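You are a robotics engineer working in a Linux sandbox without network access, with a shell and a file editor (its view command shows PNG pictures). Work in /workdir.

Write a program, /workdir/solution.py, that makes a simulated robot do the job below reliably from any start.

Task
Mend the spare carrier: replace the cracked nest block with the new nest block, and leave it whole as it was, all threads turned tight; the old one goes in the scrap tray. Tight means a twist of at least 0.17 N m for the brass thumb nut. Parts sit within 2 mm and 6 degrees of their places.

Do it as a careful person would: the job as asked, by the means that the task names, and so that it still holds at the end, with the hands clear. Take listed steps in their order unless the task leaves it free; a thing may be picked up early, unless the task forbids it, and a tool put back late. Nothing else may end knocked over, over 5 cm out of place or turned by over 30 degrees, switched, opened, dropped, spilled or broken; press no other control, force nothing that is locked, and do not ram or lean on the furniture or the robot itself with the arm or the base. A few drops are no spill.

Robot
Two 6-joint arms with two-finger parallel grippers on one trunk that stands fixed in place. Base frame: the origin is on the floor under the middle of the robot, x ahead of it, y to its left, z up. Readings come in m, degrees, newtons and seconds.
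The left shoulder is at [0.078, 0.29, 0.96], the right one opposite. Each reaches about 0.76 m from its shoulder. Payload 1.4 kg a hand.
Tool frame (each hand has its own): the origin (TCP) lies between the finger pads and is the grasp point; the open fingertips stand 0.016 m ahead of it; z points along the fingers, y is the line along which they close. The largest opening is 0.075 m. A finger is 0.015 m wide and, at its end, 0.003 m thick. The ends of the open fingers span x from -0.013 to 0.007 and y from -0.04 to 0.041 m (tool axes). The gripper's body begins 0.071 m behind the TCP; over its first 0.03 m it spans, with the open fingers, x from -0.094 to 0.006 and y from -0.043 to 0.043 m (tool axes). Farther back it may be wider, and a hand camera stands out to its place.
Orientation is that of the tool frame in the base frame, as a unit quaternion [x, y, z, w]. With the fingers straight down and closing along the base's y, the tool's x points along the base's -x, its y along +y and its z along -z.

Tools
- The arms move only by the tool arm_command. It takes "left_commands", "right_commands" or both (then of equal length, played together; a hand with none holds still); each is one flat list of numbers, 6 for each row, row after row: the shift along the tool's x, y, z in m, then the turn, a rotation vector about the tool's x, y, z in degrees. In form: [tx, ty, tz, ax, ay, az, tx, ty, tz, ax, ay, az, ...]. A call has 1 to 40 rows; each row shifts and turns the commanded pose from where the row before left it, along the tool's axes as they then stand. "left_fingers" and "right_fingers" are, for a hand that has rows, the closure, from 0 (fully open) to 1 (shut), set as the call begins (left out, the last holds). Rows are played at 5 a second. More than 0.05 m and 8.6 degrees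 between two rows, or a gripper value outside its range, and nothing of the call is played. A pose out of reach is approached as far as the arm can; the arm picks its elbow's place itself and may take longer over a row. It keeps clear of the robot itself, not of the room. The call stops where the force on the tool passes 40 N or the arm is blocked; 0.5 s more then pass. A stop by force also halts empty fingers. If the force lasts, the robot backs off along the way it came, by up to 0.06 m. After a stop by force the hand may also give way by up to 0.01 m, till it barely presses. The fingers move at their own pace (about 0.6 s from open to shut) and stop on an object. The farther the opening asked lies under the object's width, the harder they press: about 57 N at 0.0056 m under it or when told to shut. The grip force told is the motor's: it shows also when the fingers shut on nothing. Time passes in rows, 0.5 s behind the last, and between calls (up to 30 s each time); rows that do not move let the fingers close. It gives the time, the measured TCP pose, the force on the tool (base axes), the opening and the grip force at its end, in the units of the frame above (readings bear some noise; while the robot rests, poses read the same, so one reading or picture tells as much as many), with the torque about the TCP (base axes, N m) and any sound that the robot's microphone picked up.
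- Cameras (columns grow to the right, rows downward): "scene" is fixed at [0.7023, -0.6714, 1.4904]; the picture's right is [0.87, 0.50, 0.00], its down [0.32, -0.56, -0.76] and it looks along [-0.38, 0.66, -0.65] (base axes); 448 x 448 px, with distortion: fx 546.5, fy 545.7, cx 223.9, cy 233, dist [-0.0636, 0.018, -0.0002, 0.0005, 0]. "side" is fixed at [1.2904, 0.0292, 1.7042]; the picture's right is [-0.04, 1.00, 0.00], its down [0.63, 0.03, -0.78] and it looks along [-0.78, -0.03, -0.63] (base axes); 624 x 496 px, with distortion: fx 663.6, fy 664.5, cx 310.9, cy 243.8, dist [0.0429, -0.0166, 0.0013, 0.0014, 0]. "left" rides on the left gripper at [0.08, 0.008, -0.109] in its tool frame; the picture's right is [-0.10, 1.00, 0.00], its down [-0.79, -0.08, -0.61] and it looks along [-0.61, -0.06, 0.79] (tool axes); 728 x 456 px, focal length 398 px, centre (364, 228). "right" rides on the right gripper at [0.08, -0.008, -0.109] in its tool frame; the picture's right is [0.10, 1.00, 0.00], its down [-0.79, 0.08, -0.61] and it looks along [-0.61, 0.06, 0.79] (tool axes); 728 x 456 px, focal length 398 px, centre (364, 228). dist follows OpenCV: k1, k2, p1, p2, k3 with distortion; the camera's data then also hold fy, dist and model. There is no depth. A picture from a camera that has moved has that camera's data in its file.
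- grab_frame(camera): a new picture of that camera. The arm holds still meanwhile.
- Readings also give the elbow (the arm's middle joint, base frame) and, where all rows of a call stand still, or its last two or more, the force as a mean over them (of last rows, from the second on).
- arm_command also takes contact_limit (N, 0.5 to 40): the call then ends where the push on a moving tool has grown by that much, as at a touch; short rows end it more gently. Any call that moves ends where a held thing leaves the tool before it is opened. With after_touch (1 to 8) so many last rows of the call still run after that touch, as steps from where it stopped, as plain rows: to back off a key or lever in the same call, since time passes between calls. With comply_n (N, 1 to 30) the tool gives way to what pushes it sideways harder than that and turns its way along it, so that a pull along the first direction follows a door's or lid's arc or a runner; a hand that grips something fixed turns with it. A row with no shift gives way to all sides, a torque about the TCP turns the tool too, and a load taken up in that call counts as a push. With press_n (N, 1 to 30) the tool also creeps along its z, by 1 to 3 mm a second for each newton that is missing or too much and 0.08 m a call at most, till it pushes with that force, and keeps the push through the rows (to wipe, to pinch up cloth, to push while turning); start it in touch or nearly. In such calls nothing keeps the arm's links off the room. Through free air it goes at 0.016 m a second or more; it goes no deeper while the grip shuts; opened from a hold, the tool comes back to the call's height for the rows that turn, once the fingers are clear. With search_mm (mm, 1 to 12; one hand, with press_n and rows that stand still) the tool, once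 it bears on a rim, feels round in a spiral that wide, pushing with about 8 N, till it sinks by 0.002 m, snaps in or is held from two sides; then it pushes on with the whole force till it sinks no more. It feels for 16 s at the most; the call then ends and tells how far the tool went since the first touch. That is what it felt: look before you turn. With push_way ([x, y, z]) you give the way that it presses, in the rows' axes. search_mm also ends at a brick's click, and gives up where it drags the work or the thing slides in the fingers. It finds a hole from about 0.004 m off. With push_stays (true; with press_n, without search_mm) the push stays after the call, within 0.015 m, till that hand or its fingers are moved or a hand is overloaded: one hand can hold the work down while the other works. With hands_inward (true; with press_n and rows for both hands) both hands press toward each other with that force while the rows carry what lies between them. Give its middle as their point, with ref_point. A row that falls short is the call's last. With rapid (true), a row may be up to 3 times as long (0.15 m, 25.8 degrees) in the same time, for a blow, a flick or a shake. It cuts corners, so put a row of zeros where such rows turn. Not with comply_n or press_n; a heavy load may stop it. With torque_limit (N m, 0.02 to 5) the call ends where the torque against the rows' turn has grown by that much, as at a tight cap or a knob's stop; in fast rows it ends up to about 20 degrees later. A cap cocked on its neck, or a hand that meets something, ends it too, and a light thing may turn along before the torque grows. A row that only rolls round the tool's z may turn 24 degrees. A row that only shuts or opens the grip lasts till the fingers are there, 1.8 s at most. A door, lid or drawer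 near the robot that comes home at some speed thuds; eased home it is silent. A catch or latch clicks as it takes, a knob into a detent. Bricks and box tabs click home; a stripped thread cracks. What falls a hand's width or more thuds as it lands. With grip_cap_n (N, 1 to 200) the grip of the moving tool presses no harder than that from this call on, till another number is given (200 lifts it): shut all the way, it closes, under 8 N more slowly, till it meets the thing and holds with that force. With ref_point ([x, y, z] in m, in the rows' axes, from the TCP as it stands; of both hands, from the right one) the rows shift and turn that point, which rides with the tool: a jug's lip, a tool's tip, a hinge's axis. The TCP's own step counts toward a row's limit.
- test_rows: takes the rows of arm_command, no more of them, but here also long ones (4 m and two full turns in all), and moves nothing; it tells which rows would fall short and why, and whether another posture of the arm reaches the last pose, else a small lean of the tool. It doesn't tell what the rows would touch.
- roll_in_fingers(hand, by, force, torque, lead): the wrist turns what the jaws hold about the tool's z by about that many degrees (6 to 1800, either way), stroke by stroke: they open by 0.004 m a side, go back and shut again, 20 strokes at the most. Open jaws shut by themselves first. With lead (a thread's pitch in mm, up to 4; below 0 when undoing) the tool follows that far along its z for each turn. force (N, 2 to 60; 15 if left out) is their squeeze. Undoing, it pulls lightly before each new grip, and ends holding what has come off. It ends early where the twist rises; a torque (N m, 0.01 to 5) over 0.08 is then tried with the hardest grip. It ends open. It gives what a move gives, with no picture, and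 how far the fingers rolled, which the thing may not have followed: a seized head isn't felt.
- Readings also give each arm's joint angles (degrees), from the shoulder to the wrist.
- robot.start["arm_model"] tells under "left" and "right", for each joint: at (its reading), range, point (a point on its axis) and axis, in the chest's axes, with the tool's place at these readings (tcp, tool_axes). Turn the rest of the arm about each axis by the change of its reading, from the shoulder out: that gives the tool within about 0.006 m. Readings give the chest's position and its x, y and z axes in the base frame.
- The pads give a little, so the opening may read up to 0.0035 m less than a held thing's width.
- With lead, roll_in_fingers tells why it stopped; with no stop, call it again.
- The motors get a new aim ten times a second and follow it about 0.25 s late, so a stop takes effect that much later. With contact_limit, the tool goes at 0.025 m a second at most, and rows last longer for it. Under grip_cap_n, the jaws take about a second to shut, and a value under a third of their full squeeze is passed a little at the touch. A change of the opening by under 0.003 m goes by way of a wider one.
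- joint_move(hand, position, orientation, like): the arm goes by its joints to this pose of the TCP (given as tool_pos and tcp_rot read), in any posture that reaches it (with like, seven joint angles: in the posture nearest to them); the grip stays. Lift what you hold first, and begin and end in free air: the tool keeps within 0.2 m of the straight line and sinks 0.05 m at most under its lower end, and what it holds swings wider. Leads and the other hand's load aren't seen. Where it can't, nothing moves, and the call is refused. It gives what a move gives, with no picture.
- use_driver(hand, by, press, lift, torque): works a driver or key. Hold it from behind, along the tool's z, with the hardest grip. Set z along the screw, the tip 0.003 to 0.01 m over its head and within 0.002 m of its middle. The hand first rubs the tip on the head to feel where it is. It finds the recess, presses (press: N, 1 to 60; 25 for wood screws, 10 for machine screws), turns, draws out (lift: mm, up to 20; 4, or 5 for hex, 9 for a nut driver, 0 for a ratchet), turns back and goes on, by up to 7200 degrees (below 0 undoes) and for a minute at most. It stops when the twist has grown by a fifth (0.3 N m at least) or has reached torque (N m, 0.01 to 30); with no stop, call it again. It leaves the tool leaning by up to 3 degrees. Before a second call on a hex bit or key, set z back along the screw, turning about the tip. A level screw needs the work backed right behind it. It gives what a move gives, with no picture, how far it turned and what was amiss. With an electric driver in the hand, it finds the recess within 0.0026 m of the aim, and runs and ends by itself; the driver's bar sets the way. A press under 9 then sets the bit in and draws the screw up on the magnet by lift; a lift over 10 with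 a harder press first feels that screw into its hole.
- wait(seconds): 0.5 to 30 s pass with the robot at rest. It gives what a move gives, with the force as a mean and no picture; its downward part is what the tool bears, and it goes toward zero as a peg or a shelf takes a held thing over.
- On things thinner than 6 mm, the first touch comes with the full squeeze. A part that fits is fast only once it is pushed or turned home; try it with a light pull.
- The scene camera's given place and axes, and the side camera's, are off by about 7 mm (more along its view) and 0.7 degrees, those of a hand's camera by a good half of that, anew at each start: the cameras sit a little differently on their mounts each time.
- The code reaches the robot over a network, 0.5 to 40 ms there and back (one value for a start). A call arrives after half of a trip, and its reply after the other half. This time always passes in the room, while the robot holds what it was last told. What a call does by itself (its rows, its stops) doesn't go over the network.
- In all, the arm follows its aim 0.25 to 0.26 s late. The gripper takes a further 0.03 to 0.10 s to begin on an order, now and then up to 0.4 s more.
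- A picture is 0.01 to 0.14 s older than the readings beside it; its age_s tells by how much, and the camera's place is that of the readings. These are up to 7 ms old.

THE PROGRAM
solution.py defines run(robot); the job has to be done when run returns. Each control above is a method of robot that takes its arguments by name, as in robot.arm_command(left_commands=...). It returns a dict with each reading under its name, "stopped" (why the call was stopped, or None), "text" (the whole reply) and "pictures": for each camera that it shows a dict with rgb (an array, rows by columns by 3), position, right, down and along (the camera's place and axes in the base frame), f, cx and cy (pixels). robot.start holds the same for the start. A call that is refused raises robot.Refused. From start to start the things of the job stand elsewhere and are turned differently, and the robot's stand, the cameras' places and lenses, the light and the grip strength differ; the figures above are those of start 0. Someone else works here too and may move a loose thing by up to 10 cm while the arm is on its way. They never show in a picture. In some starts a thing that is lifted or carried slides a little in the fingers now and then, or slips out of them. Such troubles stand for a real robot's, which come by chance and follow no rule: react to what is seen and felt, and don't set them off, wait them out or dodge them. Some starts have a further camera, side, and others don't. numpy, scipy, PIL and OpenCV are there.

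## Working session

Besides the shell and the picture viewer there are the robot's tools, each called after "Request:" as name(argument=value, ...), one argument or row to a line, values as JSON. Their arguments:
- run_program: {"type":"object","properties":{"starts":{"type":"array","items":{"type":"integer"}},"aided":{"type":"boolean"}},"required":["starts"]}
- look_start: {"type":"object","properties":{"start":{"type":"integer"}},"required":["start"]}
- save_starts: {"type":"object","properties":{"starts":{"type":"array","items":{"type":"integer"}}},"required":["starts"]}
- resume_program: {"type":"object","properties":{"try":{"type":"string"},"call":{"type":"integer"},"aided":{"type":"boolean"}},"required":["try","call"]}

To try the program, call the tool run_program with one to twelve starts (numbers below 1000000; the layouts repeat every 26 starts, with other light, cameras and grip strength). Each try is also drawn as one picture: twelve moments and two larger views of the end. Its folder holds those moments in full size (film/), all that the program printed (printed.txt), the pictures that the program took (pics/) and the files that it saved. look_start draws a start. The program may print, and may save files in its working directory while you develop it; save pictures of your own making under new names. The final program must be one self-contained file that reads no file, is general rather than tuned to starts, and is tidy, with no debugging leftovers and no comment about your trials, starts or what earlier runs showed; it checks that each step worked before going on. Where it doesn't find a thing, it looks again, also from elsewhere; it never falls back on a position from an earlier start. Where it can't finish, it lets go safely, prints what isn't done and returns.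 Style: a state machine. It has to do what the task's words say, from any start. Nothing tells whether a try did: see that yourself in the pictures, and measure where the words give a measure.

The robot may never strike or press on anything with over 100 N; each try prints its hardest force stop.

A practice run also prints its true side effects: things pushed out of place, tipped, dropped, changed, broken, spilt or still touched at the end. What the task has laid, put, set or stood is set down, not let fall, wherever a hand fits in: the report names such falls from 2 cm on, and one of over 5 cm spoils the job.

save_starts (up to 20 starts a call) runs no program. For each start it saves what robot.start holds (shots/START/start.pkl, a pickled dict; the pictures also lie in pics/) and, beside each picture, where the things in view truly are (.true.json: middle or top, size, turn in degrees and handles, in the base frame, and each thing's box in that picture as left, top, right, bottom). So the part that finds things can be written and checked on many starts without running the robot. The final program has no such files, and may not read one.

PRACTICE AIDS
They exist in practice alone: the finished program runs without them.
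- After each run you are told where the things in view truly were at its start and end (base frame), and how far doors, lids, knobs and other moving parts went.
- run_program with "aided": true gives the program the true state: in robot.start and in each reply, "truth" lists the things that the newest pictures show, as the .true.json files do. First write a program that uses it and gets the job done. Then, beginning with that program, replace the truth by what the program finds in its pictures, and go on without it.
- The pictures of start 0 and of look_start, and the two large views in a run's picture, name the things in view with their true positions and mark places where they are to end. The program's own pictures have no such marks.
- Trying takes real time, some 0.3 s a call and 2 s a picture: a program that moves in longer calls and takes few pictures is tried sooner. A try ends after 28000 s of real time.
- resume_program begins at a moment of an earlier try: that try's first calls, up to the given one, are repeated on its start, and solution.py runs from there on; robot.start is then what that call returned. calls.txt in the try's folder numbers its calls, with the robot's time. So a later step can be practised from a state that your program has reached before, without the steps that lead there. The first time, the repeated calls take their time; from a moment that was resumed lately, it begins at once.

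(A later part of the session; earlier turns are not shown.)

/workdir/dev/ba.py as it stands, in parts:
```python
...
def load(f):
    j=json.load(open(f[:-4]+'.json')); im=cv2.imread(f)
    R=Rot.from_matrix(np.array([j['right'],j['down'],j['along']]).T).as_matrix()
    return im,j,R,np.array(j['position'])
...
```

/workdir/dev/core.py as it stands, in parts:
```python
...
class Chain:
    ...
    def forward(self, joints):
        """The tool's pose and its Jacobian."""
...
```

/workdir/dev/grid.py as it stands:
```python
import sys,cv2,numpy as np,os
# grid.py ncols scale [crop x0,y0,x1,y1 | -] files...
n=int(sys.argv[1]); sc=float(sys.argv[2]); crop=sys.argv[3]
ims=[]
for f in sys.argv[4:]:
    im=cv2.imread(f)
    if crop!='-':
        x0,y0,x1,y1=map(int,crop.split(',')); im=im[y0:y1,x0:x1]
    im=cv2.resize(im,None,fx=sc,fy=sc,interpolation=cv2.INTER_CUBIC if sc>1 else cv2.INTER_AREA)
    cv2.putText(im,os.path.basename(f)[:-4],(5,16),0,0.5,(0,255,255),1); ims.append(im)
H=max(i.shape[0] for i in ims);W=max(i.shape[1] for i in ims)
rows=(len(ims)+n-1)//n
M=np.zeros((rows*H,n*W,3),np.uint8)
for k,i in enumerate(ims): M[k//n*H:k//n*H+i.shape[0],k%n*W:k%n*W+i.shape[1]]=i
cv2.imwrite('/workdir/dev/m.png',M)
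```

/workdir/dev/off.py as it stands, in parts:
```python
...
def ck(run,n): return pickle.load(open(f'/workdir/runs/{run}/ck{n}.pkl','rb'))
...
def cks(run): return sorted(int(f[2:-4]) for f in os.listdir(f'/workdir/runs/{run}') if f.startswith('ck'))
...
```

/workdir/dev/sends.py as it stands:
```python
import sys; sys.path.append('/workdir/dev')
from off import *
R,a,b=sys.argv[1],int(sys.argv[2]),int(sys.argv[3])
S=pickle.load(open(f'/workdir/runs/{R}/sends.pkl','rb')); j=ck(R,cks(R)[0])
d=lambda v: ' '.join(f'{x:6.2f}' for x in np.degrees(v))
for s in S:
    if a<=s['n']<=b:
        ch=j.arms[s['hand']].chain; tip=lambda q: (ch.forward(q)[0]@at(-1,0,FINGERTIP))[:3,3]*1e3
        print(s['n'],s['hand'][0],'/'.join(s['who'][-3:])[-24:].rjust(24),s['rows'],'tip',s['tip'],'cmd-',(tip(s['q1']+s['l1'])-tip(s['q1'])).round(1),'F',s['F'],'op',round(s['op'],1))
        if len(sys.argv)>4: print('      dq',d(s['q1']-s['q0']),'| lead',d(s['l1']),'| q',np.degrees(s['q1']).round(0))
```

```bash
cd /workdir && python3 dev/sends.py 023_start5 398 421 v; python3 dev/sends.py 023_start5 325 336 v; python3 dev/sends.py 023_start5 356 363 v; grep -n "^41[4-9] " runs/023_start5/calls.txt | cut -c1-400
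```

```text
398 l         roll/move/follow 10 tip [-1.9 53.8 30.2] cmd- [ 5.8  2.8 -6.2] F [-9.5  8.5 -1.7] op 39.0
      dq  -2.59  -0.12   0.27  -0.58  19.97 161.21 | lead  -0.40   2.00  -2.37   1.28   0.81   1.62 | q [42. 54. 50. 74. 98. 83.]
399 l        take_nut/g/settle 1 tip [ 1.1 51.2 28.9] cmd- [ 4.5 -0.1 -0.8] F [ 3.8 -4.4  1.3] op 39.0
      dq   0.00   0.08   0.16  -0.94   0.01   0.90 | lead  -0.20   0.54  -0.83  -0.03   0.36   0.68 | q [42. 54. 50. 73. 98. 84.]
400 l        take_nut/g/settle 1 tip [ 1.6 51.  29. ] cmd- [1.3 2.5 2.4] F [ 1.8 -1.2  0. ] op 39.0
      dq   0.00  -0.11   0.18  -0.22   0.05   0.02 | lead  -0.20   0.65  -1.79   1.74   0.31   0.31 | q [42. 54. 50. 73. 98. 84.]
401 l          take_nut/g/jaws 1 tip [ 0.  52.1 28.9] cmd- [2.8 1.3 2.5] F [ 2.5 -2.1  0. ] op 23.0
      dq   0.00  -0.01   0.04   0.38  -0.05   0.03 | lead  -0.20   0.66  -1.83   1.36   0.36   0.28 | q [42. 54. 50. 73. 98. 84.]
402 l         roll/move/follow 12 tip [ 1.1 53.6 28.3] cmd- [-5.9 -5.7 -3.4] F [-4.9  5.7  0. ] op 23.0
      dq   2.46   0.02   0.04   0.37 -19.51 -161.14 | lead   0.68   2.00  -2.94   2.43  -0.82  -1.59 | q [ 44.  54.  50.  74.  79. -77.]
403 l           run_nut/g/jaws 1 tip [-1.9 53.5 28.1] cmd- [-2.9 -5.7 -3.2] F [-3.7  4.6 -0.8] op 39.0
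      dq   0.14   0.00   0.04   0.63  -0.32  -1.11 | lead   0.54   2.00  -2.98   1.80  -0.50  -0.49 | q [ 44.  54.  50.  74.  79. -78.]
405 l         roll/move/follow 10 tip [-1.4 54.  27. ] cmd- [ 5.2  2.8 -2.5] F [-1.7  2.5 -0.5] op 39.0
      dq  -2.58  -0.05   0.31  -1.13  20.15 161.48 | lead  -0.40   1.94  -3.08   2.12   0.68   1.57 | q [42. 54. 51. 73. 99. 83.]
406 l        take_nut/g/settle 1 tip [-1.4 54.  27.5] cmd- [ 4.3 -0.2  3.4] F [ 3.7 -4.5  1.4] op 39.0
      dq   0.00   0.04  -0.19   0.32   0.07   0.91 | lead  -0.21   0.57  -1.84   0.99   0.30   0.64 | q [42. 54. 51. 74. 99. 84.]
407 l        take_nut/g/settle 1 tip [-1.8 53.1 27.6] cmd- [ 4.1 -3.8  4.8] F [ 1.6 -1.3 -0.1] op 39.0
      dq   0.00  -0.06   0.11  -0.16  -0.32  -0.05 | lead  -0.21   0.63  -2.19   0.78  -0.56   0.37 | q [42. 54. 51. 74. 98. 84.]
408 l        take_nut/g/settle 1 tip [-2.1 52.9 27.5] cmd- [ 3.9 -1.9  4.8] F [-3.4  2.3 -1.4] op 39.0
      dq  -0.02  -0.13   0.24  -0.17  -0.16   0.07 | lead  -0.19   0.73  -2.43   1.27  -0.14   0.25 | q [42. 54. 51. 73. 98. 84.]
409 l        take_nut/g/settle 1 tip [-1.7 53.2 27.6] cmd- [5.2 0.7 4.6] F [ 0.2 -0.8  0.7] op 39.0
      dq  -0.00   0.13  -0.25   0.16   0.16  -0.11 | lead  -0.19   0.48  -1.95   1.08   0.74   0.35 | q [42. 54. 51. 74. 98. 84.]
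410 l          take_nut/g/jaws 1 tip [-0.3 51.8 27.8] cmd- [3.8 2.1 4.3] F [ 1.  -1.  -0.1] op 23.0
      dq   0.00   0.11  -0.26  -0.20  -0.05   0.13 | lead  -0.19   0.37  -1.69   1.28   0.79   0.23 | q [42. 54. 50. 73. 98. 84.]
411 l         roll/move/follow 12 tip [ 1.3 54.3 27. ] cmd- [-5.6 -6.5 -1.5] F [-9.4 10.  -0.5] op 22.7
      dq   2.46   0.29  -0.40   0.80 -19.21 -161.55 | lead   0.69   1.55  -2.54   1.99  -0.91  -1.27 | q [ 44.  55.  50.  74.  79. -77.]
412 l           run_nut/g/jaws 1 tip [-1.6 54.4 28.6] cmd- [-2.7 -6.9 -3.1] F [-9.   7.8 -2. ] op 38.7
      dq   0.10   0.00  -0.37   0.99  -0.32  -0.68 | lead   0.59   1.55  -2.17   0.99  -0.58  -0.59 | q [ 44.  55.  50.  75.  79. -78.]
414 l         roll/move/follow 10 tip [-14.6  43.2  22. ] cmd- [19.5 13.   3. ] F [-5.5  2.4  0.9] op 41.3
      dq  -1.44  -0.04   1.81  -3.03  17.47 156.18 | lead  -1.53   1.59  -3.86   3.20   3.24   6.82 | q [43. 55. 52. 72. 96. 78.]
415 l        take_nut/g/settle 1 tip [-12.9  44.7  22.3] cmd- [18.4 10.6  9. ] F [-6.5  4.1 -0.1] op 41.0
      dq   0.00   0.02  -0.09   0.17  -0.09   0.81 | lead  -1.21   0.56  -3.31   2.73   3.28   5.96 | q [43. 55. 51. 73. 96. 79.]
416 l        take_nut/g/settle 1 tip [-12.8  44.8  22.4] cmd- [20.1 12.6  9.7] F [-10.    5.8  -0.8] op 41.0
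      dq   0.00   0.10  -0.22   0.23   0.06   0.24 | lead  -1.44   0.46  -3.30   2.77   3.45   5.96 | q [43. 55. 51. 73. 96. 79.]
417 l        take_nut/g/settle 1 tip [-12.4  44.4  23.1] cmd- [21.4 14.9  9.8] F [-12.7   6.8  -2.3] op 40.6
      dq   0.00   0.19  -0.51   0.48   0.07   1.09 | lead  -1.67   0.26  -2.97   2.49   3.60   5.10 | q [43. 55. 51. 73. 96. 80.]
418 l        take_nut/g/settle 1 tip [-12.4  44.2  23.2] cmd- [22.2 15.3 11.3] F [-11.    4.6  -2.2] op 40.6
      dq   0.00  -0.13   0.22  -0.20  -0.06  -0.03 | lead  -1.67   0.39  -3.54   2.97   3.85   5.25 | q [43. 55. 51. 73. 96. 80.]
419 l          take_nut/g/jaws 1 tip [-12.6  43.7  23.6] cmd- [22.5 15.8 10.9] F [-8.9  2.6 -3. ] op 36.8
      dq   0.00  -0.03  -0.02   0.01  -0.15   0.03 | lead  -1.67   0.42  -3.53   2.96   4.01   5.22 | q [43. 55. 51. 73. 96. 80.]
420 l            let_go/g/jaws 1 tip [-3.3 54.7 26.6] cmd- [12.4  5.   8. ] F [-3.2  1.  -2.3] op 49.0
      dq  -0.87   0.01  -0.86   1.62   2.40   4.45 | lead  -0.80   0.42  -2.67   1.34   1.60   0.77 | q [42. 55. 50. 75. 98. 85.]
421 l     back_off/move/follow 5 tip [-1.8 62.3 53.8] cmd- [5.  1.2 0.2] F [-6.2  4.9 -2.5] op 49.0
      dq  -0.50  -0.17  -5.87   6.63   0.82   0.16 | lead  -0.30   2.10  -3.99   2.37   0.54   0.61 | q [41. 55. 44. 81. 99. 85.]
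325 l    take_heel/move/follow 6 tip [-31.8  55.1  22.7] cmd- [-1.4 -1.1 -9.6] F [0.5 0.4 3. ] op 33.3
      dq   1.45   1.01   6.21  -6.43   0.72   0.96 | lead   0.51   1.57  -0.23  -0.31   0.93   1.04 | q [ 52.  29. 101.  22. 117.  45.]
326 l       take_heel/g/settle 1 tip [-31.   53.9  23.5] cmd- [ 2.2 -4.  -0.9] F [ 1.5 -1.7  0.7] op 33.3
      dq   0.00  -0.11   0.14  -0.50  -0.06   0.00 | lead   0.25   0.60  -0.37  -0.81   0.51   0.31 | q [ 52.  29. 101.  22. 117.  45.]
328 l    take_heel/move/follow 3 tip [-24.1  55.3  16.6] cmd- [ 6.8 -8.8 -2. ] F [-5.   5.6  0.5] op 33.3
      dq  -0.82   1.40  -0.55  -0.75  -0.43   0.12 | lead  -0.22   1.86  -2.33  -0.17  -0.59   0.42 | q [ 52.  31. 100.  21. 116.  45.]
329 l       take_heel/g/settle 1 tip [-26.6  57.7  11.6] cmd- [-2.5 -7.  -2.2] F [ 1.4 -2.8  1.3] op 33.3
      dq   0.00  -0.11   1.41  -1.21  -0.11   0.00 | lead   0.70   0.61  -0.31  -0.63  -0.14   0.31 | q [ 52.  31. 102.  20. 116.  45.]
330 l       take_heel/g/settle 1 tip [-23.8  54.6  17.4] cmd- [-1.3 -4.8 -4.8] F [-3.4  5.5 -0.5] op 33.3
      dq   0.03   0.06  -1.47   1.13   0.12  -0.06 | lead   0.81   1.89  -2.17   1.64   0.91   0.37 | q [ 52.  31. 100.  21. 116.  45.]
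331 l       take_heel/g/settle 1 tip [-26.7  54.   16.5] cmd- [ 0.2 -5.7 -5.3] F [-3.8  6.5 -0.1] op 33.3
      dq   0.33   0.03   0.02   0.39   0.05   0.06 | lead   0.55   2.10  -2.41   1.45   0.40   0.24 | q [ 52.  31. 100.  21. 116.  45.]
332 l       take_heel/g/settle 1 tip [-27.6  57.2  11.3] cmd- [ 6.  -0.2 -1.9] F [ 1.2 -2.9  0.4] op 33.3
      dq  -0.19   0.04   1.20  -1.14  -0.08  -0.10 | lead  -0.40   0.68  -0.26  -1.02   0.48   0.34 | q [ 52.  31. 101.  20. 116.  45.]
334 l    take_heel/move/follow 6 tip [-23.5  53.8  10.4] cmd- [12.6 -7.2 -6.6] F [-7.4  5.7  3.8] op 33.3
      dq  -0.30   1.05  -1.80   1.02  -0.59  -0.46 | lead  -0.74   2.62  -2.19  -1.70  -0.42  -0.73 | q [ 51.  32.  99.  21. 116.  45.]
335 l    take_heel/move/follow 2 tip [-23.6  53.9  10.7] cmd- [ 7.6 -5.5 -3.8] F [-3.5  4.5  2.7] op 33.3
      dq   0.00  -0.04  -0.01   0.05  -0.01  -0.07 | lead  -0.43   1.70  -1.59  -0.89  -0.42  -0.53 | q [ 51.  32.  99.  21. 116.  45.]
336 l         take_heel/g/jaws 1 tip [-23.2  53.1  10.7] cmd- [ 7.3 -4.7 -3.8] F [-5.1  3.7  1.9] op 18.9
      dq  -0.00   0.08  -0.11  -0.08  -0.10  -0.05 | lead  -0.42   1.62  -1.48  -0.81  -0.32  -0.48 | q [ 51.  32.  99.  21. 116.  45.]
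356 l       reach_nut/g/settle 1 tip [-3.2 54.2 46.4] cmd- [ 3.1 -2.7 -4.4] F [ 2.6 -3.2  1.1] op 39.0
      dq   0.00  -0.20   2.11  -1.63  -0.26   0.12 | lead  -0.17   0.89  -0.63  -0.59  -0.44   0.25 | q [42. 55. 46. 79. 99. 84.]
357 l       reach_nut/g/settle 1 tip [-0.5 51.8 46.3] cmd- [ 6.  -4.   2.7] F [-4.6  4.3 -3. ] op 39.0
      dq   0.00  -0.13   0.25  -1.00  -0.06  -0.06 | lead  -0.17   0.82  -2.10   0.15  -0.13   0.32 | q [42. 55. 46. 78. 99. 84.]
358 l    reach_nut/move/follow 4 tip [-5.2 56.1 27.6] cmd- [ 8.1 -3.1  8.1] F [ 8.5 -7.9  2. ] op 38.7
      dq   0.00  -0.38   4.97  -3.35   0.11   0.04 | lead  -0.21  -0.30  -1.28  -0.43   0.39  -0.33 | q [42. 54. 51. 74. 99. 84.]
359 l        take_nut/g/settle 1 tip [-1.7 53.1 27.9] cmd- [ 9.6 -4.5 13.7] F [ 6.9 -7.2 -0.2] op 39.0
      dq  -0.03   0.06  -0.19  -0.86  -0.11  -0.13 | lead  -0.16  -0.36  -2.39   0.28   0.51  -0.11 | q [42. 54. 51. 73. 99. 84.]
360 l        take_nut/g/settle 1 tip [-2.7 53.9 27.9] cmd- [ 6.8 -2.3 15.1] F [-1.3  0.2 -2.8] op 39.0
      dq   0.00  -0.05   0.12   0.19   0.01  -0.06 | lead  -0.16  -0.31  -2.84   1.50   0.45  -0.05 | q [42. 54. 51. 74. 99. 84.]
361 l        take_nut/g/settle 1 tip [-3.  54.4 28. ] cmd- [ 6.5 -2.2 14.8] F [-1.3  1.9 -3.7] op 39.0
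      dq   0.00  -0.02   0.01   0.11   0.05   0.03 | lead  -0.16  -0.29  -2.82   1.52   0.40  -0.08 | q [42. 54. 51. 74. 99. 84.]
362 l        take_nut/g/settle 1 tip [-2.9 54.2 28.2] cmd- [ 5.7 -1.6 14.4] F [ 3.9 -3.9 -1.9] op 39.0
      dq   0.00   0.07  -0.18   0.11   0.00   0.01 | lead  -0.16  -0.36  -2.60   1.54   0.40  -0.09 | q [42. 54. 51. 74. 99. 84.]
363 l          take_nut/g/jaws 1 tip [-0.9 52.6 28.8] cmd- [ 3.8  0.2 13.7] F [-6.1  4.3 -1.7] op 23.0
      dq   0.00   0.07  -0.29  -0.29  -0.01   0.16 | lead  -0.16  -0.44  -2.31   1.83   0.41  -0.26 | q [42. 54. 50. 74. 99. 84.]
414:414 539.1 s arm_command
415:415 539.9 s arm_command
416:416 540.6 s arm_command
417:417 541.3 s arm_command
418:418 542.1 s arm_command
419:419 542.8 s arm_command
```

```bash
cd /workdir && ls runs/023_start5/film; python3 dev/grid.py 2 1.1 - runs/023_start5/v0404.jpg runs/023_start5/v0413.jpg runs/023_start5/v0424.jpg runs/023_start5/v0426.jpg
```

```text
00_0s.png
01_25s.png
02_63s.png
03_88s.png
04_111s.png
05_158s.png
06_201s.png
07_284s.png
08_350s.png
09_433s.png
10_594s.png
11_640s.png
```

View /workdir/dev/m.png

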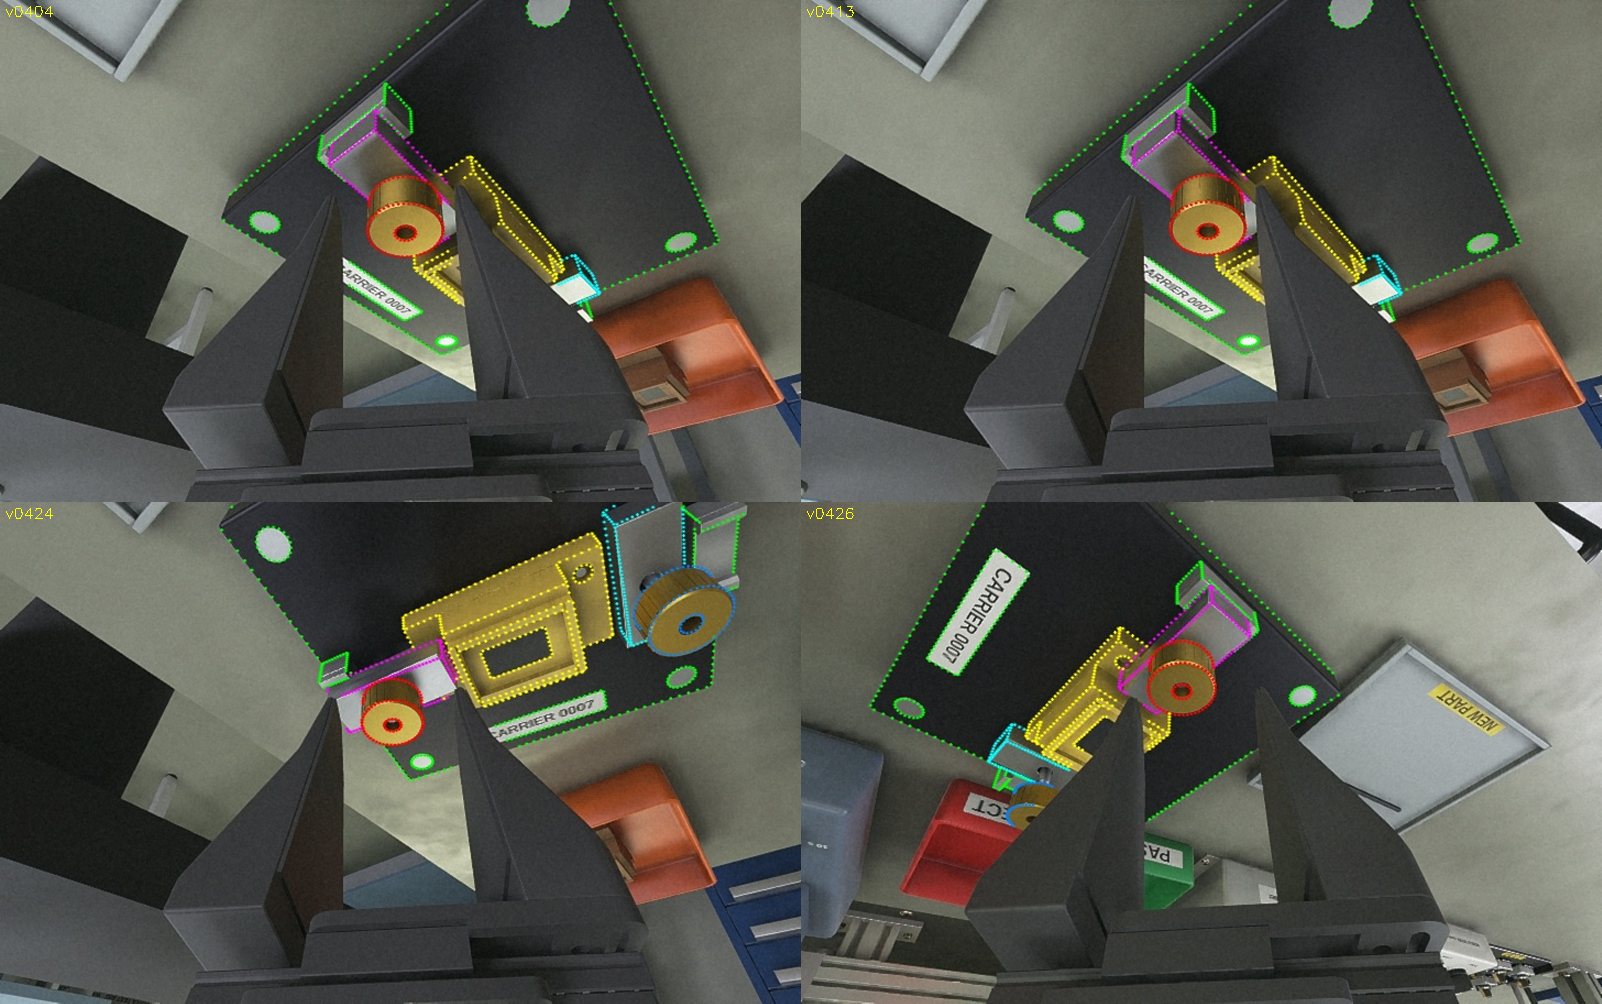

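```bash
cd /workdir && cat > dev/leads.py <<'E'
import sys; sys.path.append('/workdir/dev')
from off import *
R,hand=sys.argv[1:3]
S=pickle.load(open(f'/workdir/runs/{R}/sends.pkl','rb')); j=ck(R,cks(R)[0]); ch=j.arms[hand].chain
for s in S:
    if s['hand']!=hand: continue
    dq=np.degrees(s['q1']-s['q0']); l=np.degrees(s['l1'])
    if abs(dq[2])>1.0 and (abs(dq[1])>0.7 or len(sys.argv)>3):
        print(s['n'],'/'.join(s['who'][-3:])[-22:].rjust(22),str(s['rows']).rjust(2),'q',np.degrees(s['q1'][1:4]).round(0),' '.join(f"{'+' if d>0.3 else '-' if d<-0.3 else ' '}[{x:5.2f}]" for d,x in zip(dq[:5],l[:5])),'op',round(s['op']))
E
python3 dev/leads.py 022_start5 left; echo; python3 dev/leads.py 023_start5 left x
```

```text
1     park/travel/follow 12 q [ -5. 101.  73.] -[ 0.46] -[-0.29] +[ 1.10] -[-0.70] -[-0.45] op 75
6 om_above/travel/follow 16 q [38. 66. 54.] +[-0.54] +[ 2.21] -[-3.49] -[ 0.24] +[ 0.71] op 75
9 each_nut/travel/follow  9 q [55. 43. 80.] -[-0.29] +[ 1.24] -[-1.23] +[ 1.06] +[ 0.70] op 39
13 each_nut/travel/follow  9 q [56. 41. 82.] +[ 0.29] +[ 1.44] -[-1.32] +[ 0.87] -[-0.80] op 39
43       roll/move/follow 10 q [55. 48. 76.] +[ 0.37] -[ 1.37] +[-1.95] +[ 1.23] -[-0.85] op 39
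104    swing/travel/follow  7 q [34. 83. 43.] -[-0.29] -[-1.58] +[ 0.75] -[-1.01] -[-1.13] op 33
118  turn_heel/move/follow  4 q [31. 95. 27.] +[ 0.42] -[-2.18] +[-0.18] -[ 0.45] +[ 0.88] op 19
120  turn_heel/move/follow 12 q [33. 91. 33.] +[ 0.63] +[ 0.64] -[-1.79] +[ 1.34] +[ 1.31] op 19
125   lay_heel/move/follow  5 q [34. 93. 29.] +[ 0.28] +[ 1.88] +[ 0.21] -[-0.96] +[ 0.60] op 19
131 lease_heel/move/follow  4 q [31. 88. 37.] -[-0.41] -[-0.72] -[-1.94] +[ 1.12]  [-0.42] op 33
133     park/travel/follow 16 q [ -5. 100.  73.] -[ 0.36] -[-1.42] +[ 1.36] +[ 0.50] -[-0.71] op 33
259 om_above/travel/follow 16 q [40. 61. 56.] +[-0.13] +[ 1.74] -[-1.87] -[-0.07] +[ 0.67] op 75
261 om_above/travel/follow  9 q [50. 44. 74.] -[ 0.27] +[ 1.13] -[-1.97] +[ 1.32] -[-0.51] op 75
264     pick/travel/follow  6 q [30. 88. 34.] +[ 0.57] -[-1.73] +[ 0.31] -[-0.61] +[ 0.67] op 58
266       pick/move/follow  4 q [34. 94. 25.]  [ 0.33] +[ 1.14] +[-0.06] -[-0.25]  [-0.72] op 58
271       pick/move/follow  5 q [35. 95. 22.]  [ 0.23] +[ 1.31] +[ 0.50] -[-0.88]  [-0.56] op 58
273      carry/move/follow 11 q [32. 92. 30.]  [ 0.29] -[-1.51] -[-1.60] +[ 0.51]  [-0.40] op 43
277      carry/move/follow 26 q [40. 77. 46.] +[ 0.30] +[ 1.78] -[-2.06] +[ 0.77] +[ 1.23] op 43
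279      carry/move/follow  5 q [43. 73. 47.] -[-0.36] +[ 1.89] -[-2.63] +[ 1.21]  [-0.06] op 43
282      carry/move/follow  8 q [49. 61. 50.] -[-0.36] +[ 1.56] -[-1.59] +[ 0.43] -[-0.44] op 43
319   set_down/move/follow  4 q [47. 62. 49.]  [ 0.06] -[-0.96] -[-2.02] +[ 1.50]  [-0.39] op 57
320   back_off/move/follow  3 q [46. 61. 52.]  [ 0.06] -[-0.41] -[-3.00] +[ 1.63]  [-0.26] op 57
323    swing/travel/follow  5 q [30. 89. 36.] -[-0.39] -[-1.26] +[ 0.36] -[-1.13] +[ 0.86] op 33
325  take_heel/move/follow  5 q [32. 94. 30.] +[ 0.33] +[ 1.29] +[ 0.41] -[-0.98] +[ 0.87] op 33
340   back_off/move/follow  6 q [30. 88. 37.]  [-0.04] -[-0.89] -[-1.83] +[ 1.09]  [-0.17] op 33
342    swing/travel/follow  5 q [31. 90. 35.]  [ 0.12] +[ 1.90] +[-1.02] -[ 0.24]  [ 0.69] op 33
344  take_heel/move/follow  5 q [32. 95. 29.] +[ 0.43] +[ 1.81] +[-0.41] -[-0.37]  [ 1.10] op 33
357   back_off/move/follow  6 q [29. 89. 36.] -[-0.18] -[-0.69] -[-2.28] +[ 1.44]  [ 0.96] op 33
361  take_heel/move/follow  5 q [33. 95. 29.] +[ 0.28] +[ 1.41] +[ 0.24] -[-0.83]  [ 0.81] op 33
372   back_off/move/follow  6 q [30. 88. 37.]  [-0.25] -[-1.16] -[-1.90] +[ 1.60] +[ 0.91] op 33
390   back_off/move/follow  6 q [29. 89. 36.]  [-0.46] -[-0.86] -[-1.92] +[ 1.23]  [ 0.64] op 33
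391     park/travel/follow 16 q [ -5. 100.  73.] -[ 0.42] -[-1.39] +[ 1.49] +[ 0.37] -[-0.60] op 33

323    swing/travel/follow  5 q [28. 95. 29.]  [ 0.17] -[-1.07] +[-0.06] -[-0.83] +[ 0.86] op 33
325  take_heel/move/follow  6 q [ 29. 101.  22.] +[ 0.51] +[ 1.57] +[-0.23] -[-0.31] +[ 0.93] op 33
329     take_heel/g/settle  1 q [ 31. 102.  20.]  [ 0.70]  [ 0.61] +[-0.31] -[-0.63]  [-0.14] op 33
330     take_heel/g/settle  1 q [ 31. 100.  21.]  [ 0.81]  [ 1.89] -[-2.17] +[ 1.64]  [ 0.91] op 33
332     take_heel/g/settle  1 q [ 31. 101.  20.]  [-0.40]  [ 0.68] +[-0.26] -[-1.02]  [ 0.48] op 33
334  take_heel/move/follow  6 q [32. 99. 21.] -[-0.74] +[ 2.62] -[-2.19] +[-1.70] -[-0.42] op 33
338  lift_heel/move/follow  7 q [30. 98. 24.]  [ 0.79] -[-1.92] -[-2.12] +[ 1.88]  [ 1.33] op 19
340  turn_heel/move/follow  5 q [ 25. 107.  12.] -[-0.40] -[-2.51] +[ 0.05] -[-0.44] -[-0.75] op 19
342  turn_heel/move/follow 11 q [35. 90. 34.] -[-0.74] +[ 0.98] -[-2.11] +[ 1.79] -[-1.02] op 19
344      lay_heel/g/settle  1 q [34. 92. 32.]  [-0.37] -[-1.42] +[-0.01] -[-0.42] -[-0.17] op 19
347      swing/move/follow  6 q [31. 89. 38.]  [ 0.64] -[-0.83] -[-1.98] +[ 0.77]  [ 0.40] op 33
350 each_nut/travel/follow  6 q [55. 44. 81.] +[ 0.23] +[ 2.15] -[-2.65] +[ 1.18] +[ 0.82] op 39
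356     reach_nut/g/settle  1 q [55. 46. 79.]  [-0.17]  [ 0.89] +[-0.63] -[-0.59]  [-0.44] op 39
358  reach_nut/move/follow  4 q [54. 51. 74.]  [-0.21] -[-0.30] +[-1.28] -[-0.43]  [ 0.39] op 39
365         run_nut/g/jaws  1 q [55. 49. 76.]  [ 0.47]  [ 0.46] -[-1.29] +[ 0.44]  [ 0.30] op 39
367       roll/move/follow 10 q [54. 50. 74.] -[-0.27] -[ 1.27] +[-3.18] -[ 2.21] +[ 0.86] op 39
414       roll/move/follow 10 q [55. 52. 72.] -[-1.53]  [ 1.59] +[-3.86] -[ 3.20] +[ 3.24] op 41
421   back_off/move/follow  5 q [55. 44. 81.] -[-0.30]  [ 2.10] -[-3.99] +[ 2.37] +[ 0.54] op 49
428   back_off/move/follow  2 q [55. 42. 87.]  [ 0.16]  [ 1.07] -[-1.36] +[ 0.15]  [ 0.03] op 39
429     park/travel/follow 16 q [ -8. 102.  75.] -[ 1.10] -[ 2.38] +[-1.70] -[-1.80] -[-1.41] op 39
```

```bash
cd /workdir && cat > dev/tau.py <<'E'
import sys; sys.path.append('/workdir/dev')
from off import *
def load(R,hand):
    S=pickle.load(open(f'/workdir/runs/{R}/sends.pkl','rb')); j=ck(R,cks(R)[0]); ch=j.arms[hand].chain
    out=[]
    for s in S:
        if s['hand']!=hand: continue
        P,J=ch.forward(s['q1']); tau=J.T@np.r_[s['F'],s['M']]
        out.append(dict(s,tau=tau,J=J,P=P))
    return out
if __name__=='__main__':
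    R,hand,a,b=sys.argv[1:5]
    for s in load(R,hand):
        if int(a)<=s['n']<=int(b):
            dq=np.degrees(s['q1']-s['q0']); l=np.degrees(s['l1'])
            print(s['n'],'/'.join(s['who'][-3:])[-16:].rjust(16),str(s['rows']).rjust(2),'q',np.degrees(s['q1'][1:4]).round(0),' | '.join(f"{d:6.2f} {x:5.2f} {-t:5.2f}" for d,x,t in list(zip(dq,l,s['tau']))[:4]))
E
python3 dev/tau.py 023_start5 left 321 413
```

```text
322     swing/g/jaws  1 q [45. 61. 51.]   0.00  0.07  0.17 |  -0.09 -0.29 -1.29 |   0.00 -3.19 -0.35 |   0.07  1.79  0.36
323 ng/travel/follow  5 q [28. 95. 29.]   0.04  0.17 -0.96 | -17.31 -1.07  0.39 |  33.69 -0.06  2.17 | -22.51 -0.83  1.61
325 heel/move/follow  6 q [ 29. 101.  22.]   1.45  0.51  0.20 |   1.01  1.57  1.16 |   6.21 -0.23  0.78 |  -6.43 -0.31  0.10
326 ke_heel/g/settle  1 q [ 29. 101.  22.]   0.00  0.25 -0.12 |  -0.11  0.60  0.46 |   0.14 -0.37  0.90 |  -0.50 -0.81  0.49
328 heel/move/follow  3 q [ 31. 100.  21.]  -0.82 -0.22  0.17 |   1.40  1.86 -0.69 |  -0.55 -2.33 -2.46 |  -0.75 -0.17 -1.71
329 ke_heel/g/settle  1 q [ 31. 102.  20.]   0.00  0.70 -0.39 |  -0.11  0.61  0.84 |   1.41 -0.31  1.36 |  -1.21 -0.63  0.70
330 ke_heel/g/settle  1 q [ 31. 100.  21.]   0.03  0.81  0.59 |   0.06  1.89 -0.86 |  -1.47 -2.17 -2.25 |   1.13  1.64 -1.40
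331 ke_heel/g/settle  1 q [ 31. 100.  21.]   0.33  0.55  0.79 |   0.03  2.10 -0.79 |   0.02 -2.41 -2.47 |   0.39  1.45 -1.60
332 ke_heel/g/settle  1 q [ 31. 101.  20.]  -0.19 -0.40 -0.57 |   0.04  0.68  0.39 |   1.20 -0.26  1.02 |  -1.14 -1.02  0.57
334 heel/move/follow  6 q [32. 99. 21.]  -0.30 -0.74 -0.48 |   1.05  2.62  0.62 |  -1.80 -2.19 -1.94 |   1.02 -1.70 -1.74
335 heel/move/follow  2 q [32. 99. 21.]   0.00 -0.43  0.44 |  -0.04  1.70  0.69 |  -0.01 -1.59 -0.96 |   0.05 -0.89 -0.90
336 take_heel/g/jaws  1 q [32. 99. 21.]  -0.00 -0.42 -0.45 |   0.08  1.62  0.10 |  -0.11 -1.48 -1.52 |  -0.08 -0.81 -1.24
338 heel/move/follow  7 q [30. 98. 24.]   0.10  0.79  0.66 |  -1.81 -1.92 -3.45 |  -1.53 -2.12 -1.78 |   3.39  1.88 -0.16
340 heel/move/follow  5 q [ 25. 107.  12.]  -4.30 -0.40 -0.30 |  -5.09 -2.51 -1.16 |   9.15  0.05  1.84 | -11.85 -0.44  1.64
342 heel/move/follow 11 q [35. 90. 34.] -13.96 -0.74 -2.14 |   9.65  0.98 -2.25 | -17.39 -2.11 -3.44 |  22.70  1.79 -1.93
344 ay_heel/g/settle  1 q [34. 92. 32.]  -0.18 -0.37  0.27 |  -1.09 -1.42 -0.07 |   2.11 -0.01  2.15 |  -2.31 -0.42  1.79
345 heel/move/follow  4 q [35. 92. 31.]   0.00 -0.02  0.39 |   0.78  1.66  2.32 |   0.22  0.41  2.10 |  -0.74 -0.97  0.73
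346     swing/g/jaws  1 q [35. 92. 31.]   0.00 -0.02 -0.11 |   0.31  1.35  1.50 |  -0.04  0.44  1.28 |   0.01 -0.97  0.41
347 wing/move/follow  6 q [31. 89. 38.]   0.00  0.64  0.05 |  -3.46 -0.83 -1.37 |  -2.92 -1.98 -1.05 |   6.37  0.77 -0.21
349 reach_nut/g/jaws  1 q [31. 89. 38.]   0.03  0.69  0.45 |  -0.03 -0.87 -1.04 |  -0.19 -1.76 -0.15 |   0.10  0.59  0.39
350 ut/travel/follow  6 q [55. 44. 81.]  12.02  0.23  0.02 |  23.05  2.15 -1.86 | -44.61 -2.65 -3.22 |  42.53  1.18 -2.90
352 ut/travel/follow  9 q [55. 44. 71.]  -1.82 -0.51  0.15 |  -0.02  1.75 -2.07 |  -0.21 -1.43 -3.50 |  -9.69 -0.06 -3.17
354 ut/travel/follow  9 q [55. 44. 80.]  -1.37 -0.38 -0.45 |   0.35  2.26 -2.15 |  -0.66 -2.52 -3.61 |   9.55  1.09 -3.24
356 ach_nut/g/settle  1 q [55. 46. 79.]   0.00 -0.17 -0.24 |  -0.20  0.89  0.74 |   2.11 -0.63  1.12 |  -1.63 -0.59  0.91
357 ach_nut/g/settle  1 q [55. 46. 78.]   0.00 -0.17 -0.09 |  -0.13  0.82 -1.96 |   0.25 -2.10 -2.28 |  -1.00  0.15 -1.61
358 _nut/move/follow  4 q [54. 51. 74.]   0.00 -0.21  0.04 |  -0.38 -0.30  2.00 |   4.97 -1.28  3.36 |  -3.35 -0.43  2.79
359 ake_nut/g/settle  1 q [54. 51. 73.]  -0.03 -0.16 -0.21 |   0.06 -0.36  0.81 |  -0.19 -2.39  2.39 |  -0.86  0.28  2.39
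360 ake_nut/g/settle  1 q [54. 51. 74.]   0.00 -0.16 -0.40 |  -0.05 -0.31 -1.37 |   0.12 -2.84 -0.94 |   0.19  1.50 -0.23
361 ake_nut/g/settle  1 q [54. 51. 74.]   0.00 -0.16  0.24 |  -0.02 -0.29 -1.89 |   0.01 -2.82 -1.44 |   0.11  1.52 -0.49
362 ake_nut/g/settle  1 q [54. 51. 74.]   0.00 -0.16 -0.05 |   0.07 -0.36 -0.34 |  -0.18 -2.60  0.91 |   0.11  1.54  1.36
363  take_nut/g/jaws  1 q [54. 50. 74.]   0.00 -0.16 -0.49 |   0.07 -0.44 -1.38 |  -0.29 -2.31 -2.16 |  -0.29  1.83 -1.70
364 roll/move/follow 12 q [54. 50. 74.]   2.61  0.53 -0.35 |   0.12  0.51 -1.35 |  -0.17 -2.42 -3.42 |   0.55  2.06 -3.29
365   run_nut/g/jaws  1 q [55. 49. 76.]   0.06  0.47  0.22 |   0.05  0.46 -1.72 |  -1.13 -1.29 -2.20 |   1.61  0.44 -1.58
367 roll/move/follow 10 q [54. 50. 74.]  -2.61 -0.27  0.09 |  -0.34  1.27 -1.38 |   1.16 -3.18 -1.61 |  -1.72  2.21 -1.04
368 ake_nut/g/settle  1 q [54. 50. 74.]   0.04  0.61  0.14 |  -0.03  0.66 -0.32 |  -0.02 -2.19 -0.26 |   0.16  1.27 -0.11
369 ake_nut/g/settle  1 q [54. 50. 74.]   0.06  0.60  0.31 |   0.10  0.53 -0.28 |  -0.20 -2.07 -0.10 |   0.10  0.68  0.05
370 ake_nut/g/settle  1 q [54. 50. 75.]   0.00  0.30 -0.11 |   0.11  0.42 -1.58 |  -0.29 -1.94 -2.17 |   0.19  0.50 -1.63
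371 ake_nut/g/settle  1 q [54. 49. 75.]   0.00  0.30 -0.08 |  -0.03  0.45 -1.71 |  -0.66 -1.49 -2.35 |  -0.04  0.54 -1.78
372  take_nut/g/jaws  1 q [54. 49. 74.]   0.00  0.30  0.05 |  -0.15  0.60 -0.22 |   0.25 -1.74 -0.14 |  -0.15  0.69 -0.04
373 roll/move/follow 12 q [54. 49. 75.]   2.54  0.69  0.69 |   0.16  1.73 -1.05 |  -0.13 -2.11 -2.45 |   0.59  1.81 -2.41
374   run_nut/g/jaws  1 q [54. 49. 75.]   0.04  0.65  0.44 |   0.07  1.66 -0.42 |  -0.14 -1.97 -0.95 |   0.32  1.49 -0.90
376 roll/move/follow 10 q [54. 50. 75.]  -2.58 -0.39 -0.21 |   0.03  1.70 -2.04 |   0.51 -2.47 -3.23 |  -0.82  1.57 -2.64
377 ake_nut/g/settle  1 q [54. 49. 75.]   0.00 -0.17 -0.62 |  -0.15  0.76 -1.73 |  -0.16 -1.67 -2.66 |   0.20  0.50 -2.13
378  take_nut/g/jaws  1 q [54. 49. 75.]   0.00 -0.17 -0.34 |   0.08  0.68  0.22 |  -0.37 -1.30 -0.19 |  -0.17  0.67 -0.36
379 roll/move/follow 12 q [54. 50. 74.]   2.48  0.71  0.14 |  -0.40  2.16 -0.97 |   0.92 -2.87 -2.10 |  -0.29  2.27 -2.01
380   run_nut/g/jaws  1 q [54. 50. 75.]   0.08  0.63  0.38 |  -0.18  2.35 -1.46 |  -0.16 -2.72 -2.78 |   0.87  1.40 -2.49
382 roll/move/follow 10 q [54. 50. 75.]  -2.58 -0.33 -0.93 |   0.06  2.22 -1.65 |   0.11 -2.67 -3.17 |  -0.93  1.51 -2.81
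383 ake_nut/g/settle  1 q [54. 49. 75.]   0.09  0.57  0.37 |   0.23  1.88 -1.54 |  -0.41 -1.95 -2.60 |   0.40  0.90 -2.20
384  take_nut/g/jaws  1 q [54. 50. 74.]   0.07  0.50  0.27 |  -0.18  2.05  1.51 |   0.26 -2.22  1.23 |  -0.59  1.48  0.47
385 roll/move/follow 12 q [54. 49. 75.]   2.34  0.75  0.66 |   0.17  2.22 -0.87 |  -0.16 -2.46 -1.95 |   0.41  1.69 -1.88
386   run_nut/g/jaws  1 q [54. 49. 75.]   0.08  0.67  0.43 |   0.04  2.18 -0.30 |  -0.12 -2.34 -1.16 |   0.17  1.51 -1.24
388 roll/move/follow 10 q [54. 50. 74.]  -2.50 -0.45 -0.45 |   0.10  2.04 -0.88 |   0.36 -2.61 -2.07 |  -0.81  1.58 -1.96
389  take_nut/g/jaws  1 q [54. 50. 74.]  -0.07 -0.37 -0.62 |  -0.18  2.22 -0.49 |   0.02 -2.63 -1.47 |  -0.11  1.69 -1.49
390 roll/move/follow 12 q [54. 50. 74.]   2.51  0.69  0.26 |   0.08  2.09  0.32 |  -0.02 -2.48 -0.51 |   0.26  1.92 -0.88
391   run_nut/g/jaws  1 q [54. 49. 76.]   0.03  0.65  0.50 |   0.16  1.93 -2.30 |  -0.59 -1.89 -3.62 |   1.24  0.68 -2.95
393 roll/move/follow 10 q [54. 50. 74.]  -2.64 -0.27  0.08 |  -0.01  1.94 -0.25 |   0.41 -2.23 -1.29 |  -1.61  1.57 -1.40
394  take_nut/g/jaws  1 q [54. 50. 74.]   0.00 -0.27 -0.16 |  -0.12  2.06 -0.21 |   0.22 -2.44 -0.28 |  -0.22  1.79 -0.25
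395 roll/move/follow 12 q [54. 50. 74.]   2.69  0.60  0.20 |   0.12  1.90 -1.72 |  -0.16 -2.19 -3.53 |   0.57  1.71 -3.23
396   run_nut/g/jaws  1 q [54. 50. 75.]   0.00  0.60  0.48 |  -0.07  1.97 -0.99 |   0.10 -2.30 -2.07 |   0.20  1.51 -1.90
398 roll/move/follow 10 q [54. 50. 74.]  -2.59 -0.40 -0.31 |  -0.12  2.00 -1.97 |   0.27 -2.37 -3.57 |  -0.58  1.28 -3.11
399 ake_nut/g/settle  1 q [54. 50. 73.]   0.00 -0.20 -0.31 |   0.08  0.54  1.09 |   0.16 -0.83  1.69 |  -0.94 -0.03  1.35
400 ake_nut/g/settle  1 q [54. 50. 73.]   0.00 -0.20  0.12 |  -0.11  0.65  0.27 |   0.18 -1.79  0.60 |  -0.22  1.74  0.59
401  take_nut/g/jaws  1 q [54. 50. 73.]   0.00 -0.20  0.05 |  -0.01  0.66  0.28 |   0.04 -1.83  0.78 |   0.38  1.36  0.77
402 roll/move/follow 12 q [54. 50. 74.]   2.46  0.68  0.49 |   0.02  2.00 -0.88 |   0.04 -2.94 -2.03 |   0.37  2.43 -2.00
403   run_nut/g/jaws  1 q [54. 50. 74.]   0.14  0.54  0.47 |   0.00  2.00 -0.89 |   0.04 -2.98 -1.62 |   0.63  1.80 -1.39
405 roll/move/follow 10 q [54. 51. 73.]  -2.58 -0.40  0.25 |  -0.05  1.94 -0.47 |   0.31 -3.08 -0.82 |  -1.13  2.12 -0.67
406 ake_nut/g/settle  1 q [54. 51. 74.]   0.00 -0.21 -0.39 |   0.04  0.57  1.25 |  -0.19 -1.84  1.84 |   0.32  0.99  1.45
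407 ake_nut/g/settle  1 q [54. 51. 74.]   0.00 -0.21  0.05 |  -0.06  0.63  0.11 |   0.11 -2.19  0.45 |  -0.16  0.78  0.46
408 ake_nut/g/settle  1 q [54. 51. 73.]  -0.02 -0.19 -0.36 |  -0.13  0.73 -1.01 |   0.24 -2.43 -1.34 |  -0.17  1.27 -0.96
409 ake_nut/g/settle  1 q [54. 51. 74.]  -0.00 -0.19 -0.30 |   0.13  0.48  0.39 |  -0.25 -1.95  0.34 |   0.16  1.08  0.16
410  take_nut/g/jaws  1 q [54. 50. 73.]   0.00 -0.19 -0.05 |   0.11  0.37 -0.15 |  -0.26 -1.69  0.09 |  -0.20  1.28  0.11
411 roll/move/follow 12 q [55. 50. 74.]   2.46  0.69  0.53 |   0.29  1.55 -1.37 |  -0.40 -2.54 -3.35 |   0.80  1.99 -3.17
412   run_nut/g/jaws  1 q [55. 50. 75.]   0.10  0.59 -0.09 |   0.00  1.55 -2.02 |  -0.37 -2.17 -3.40 |   0.99  0.99 -2.87
```

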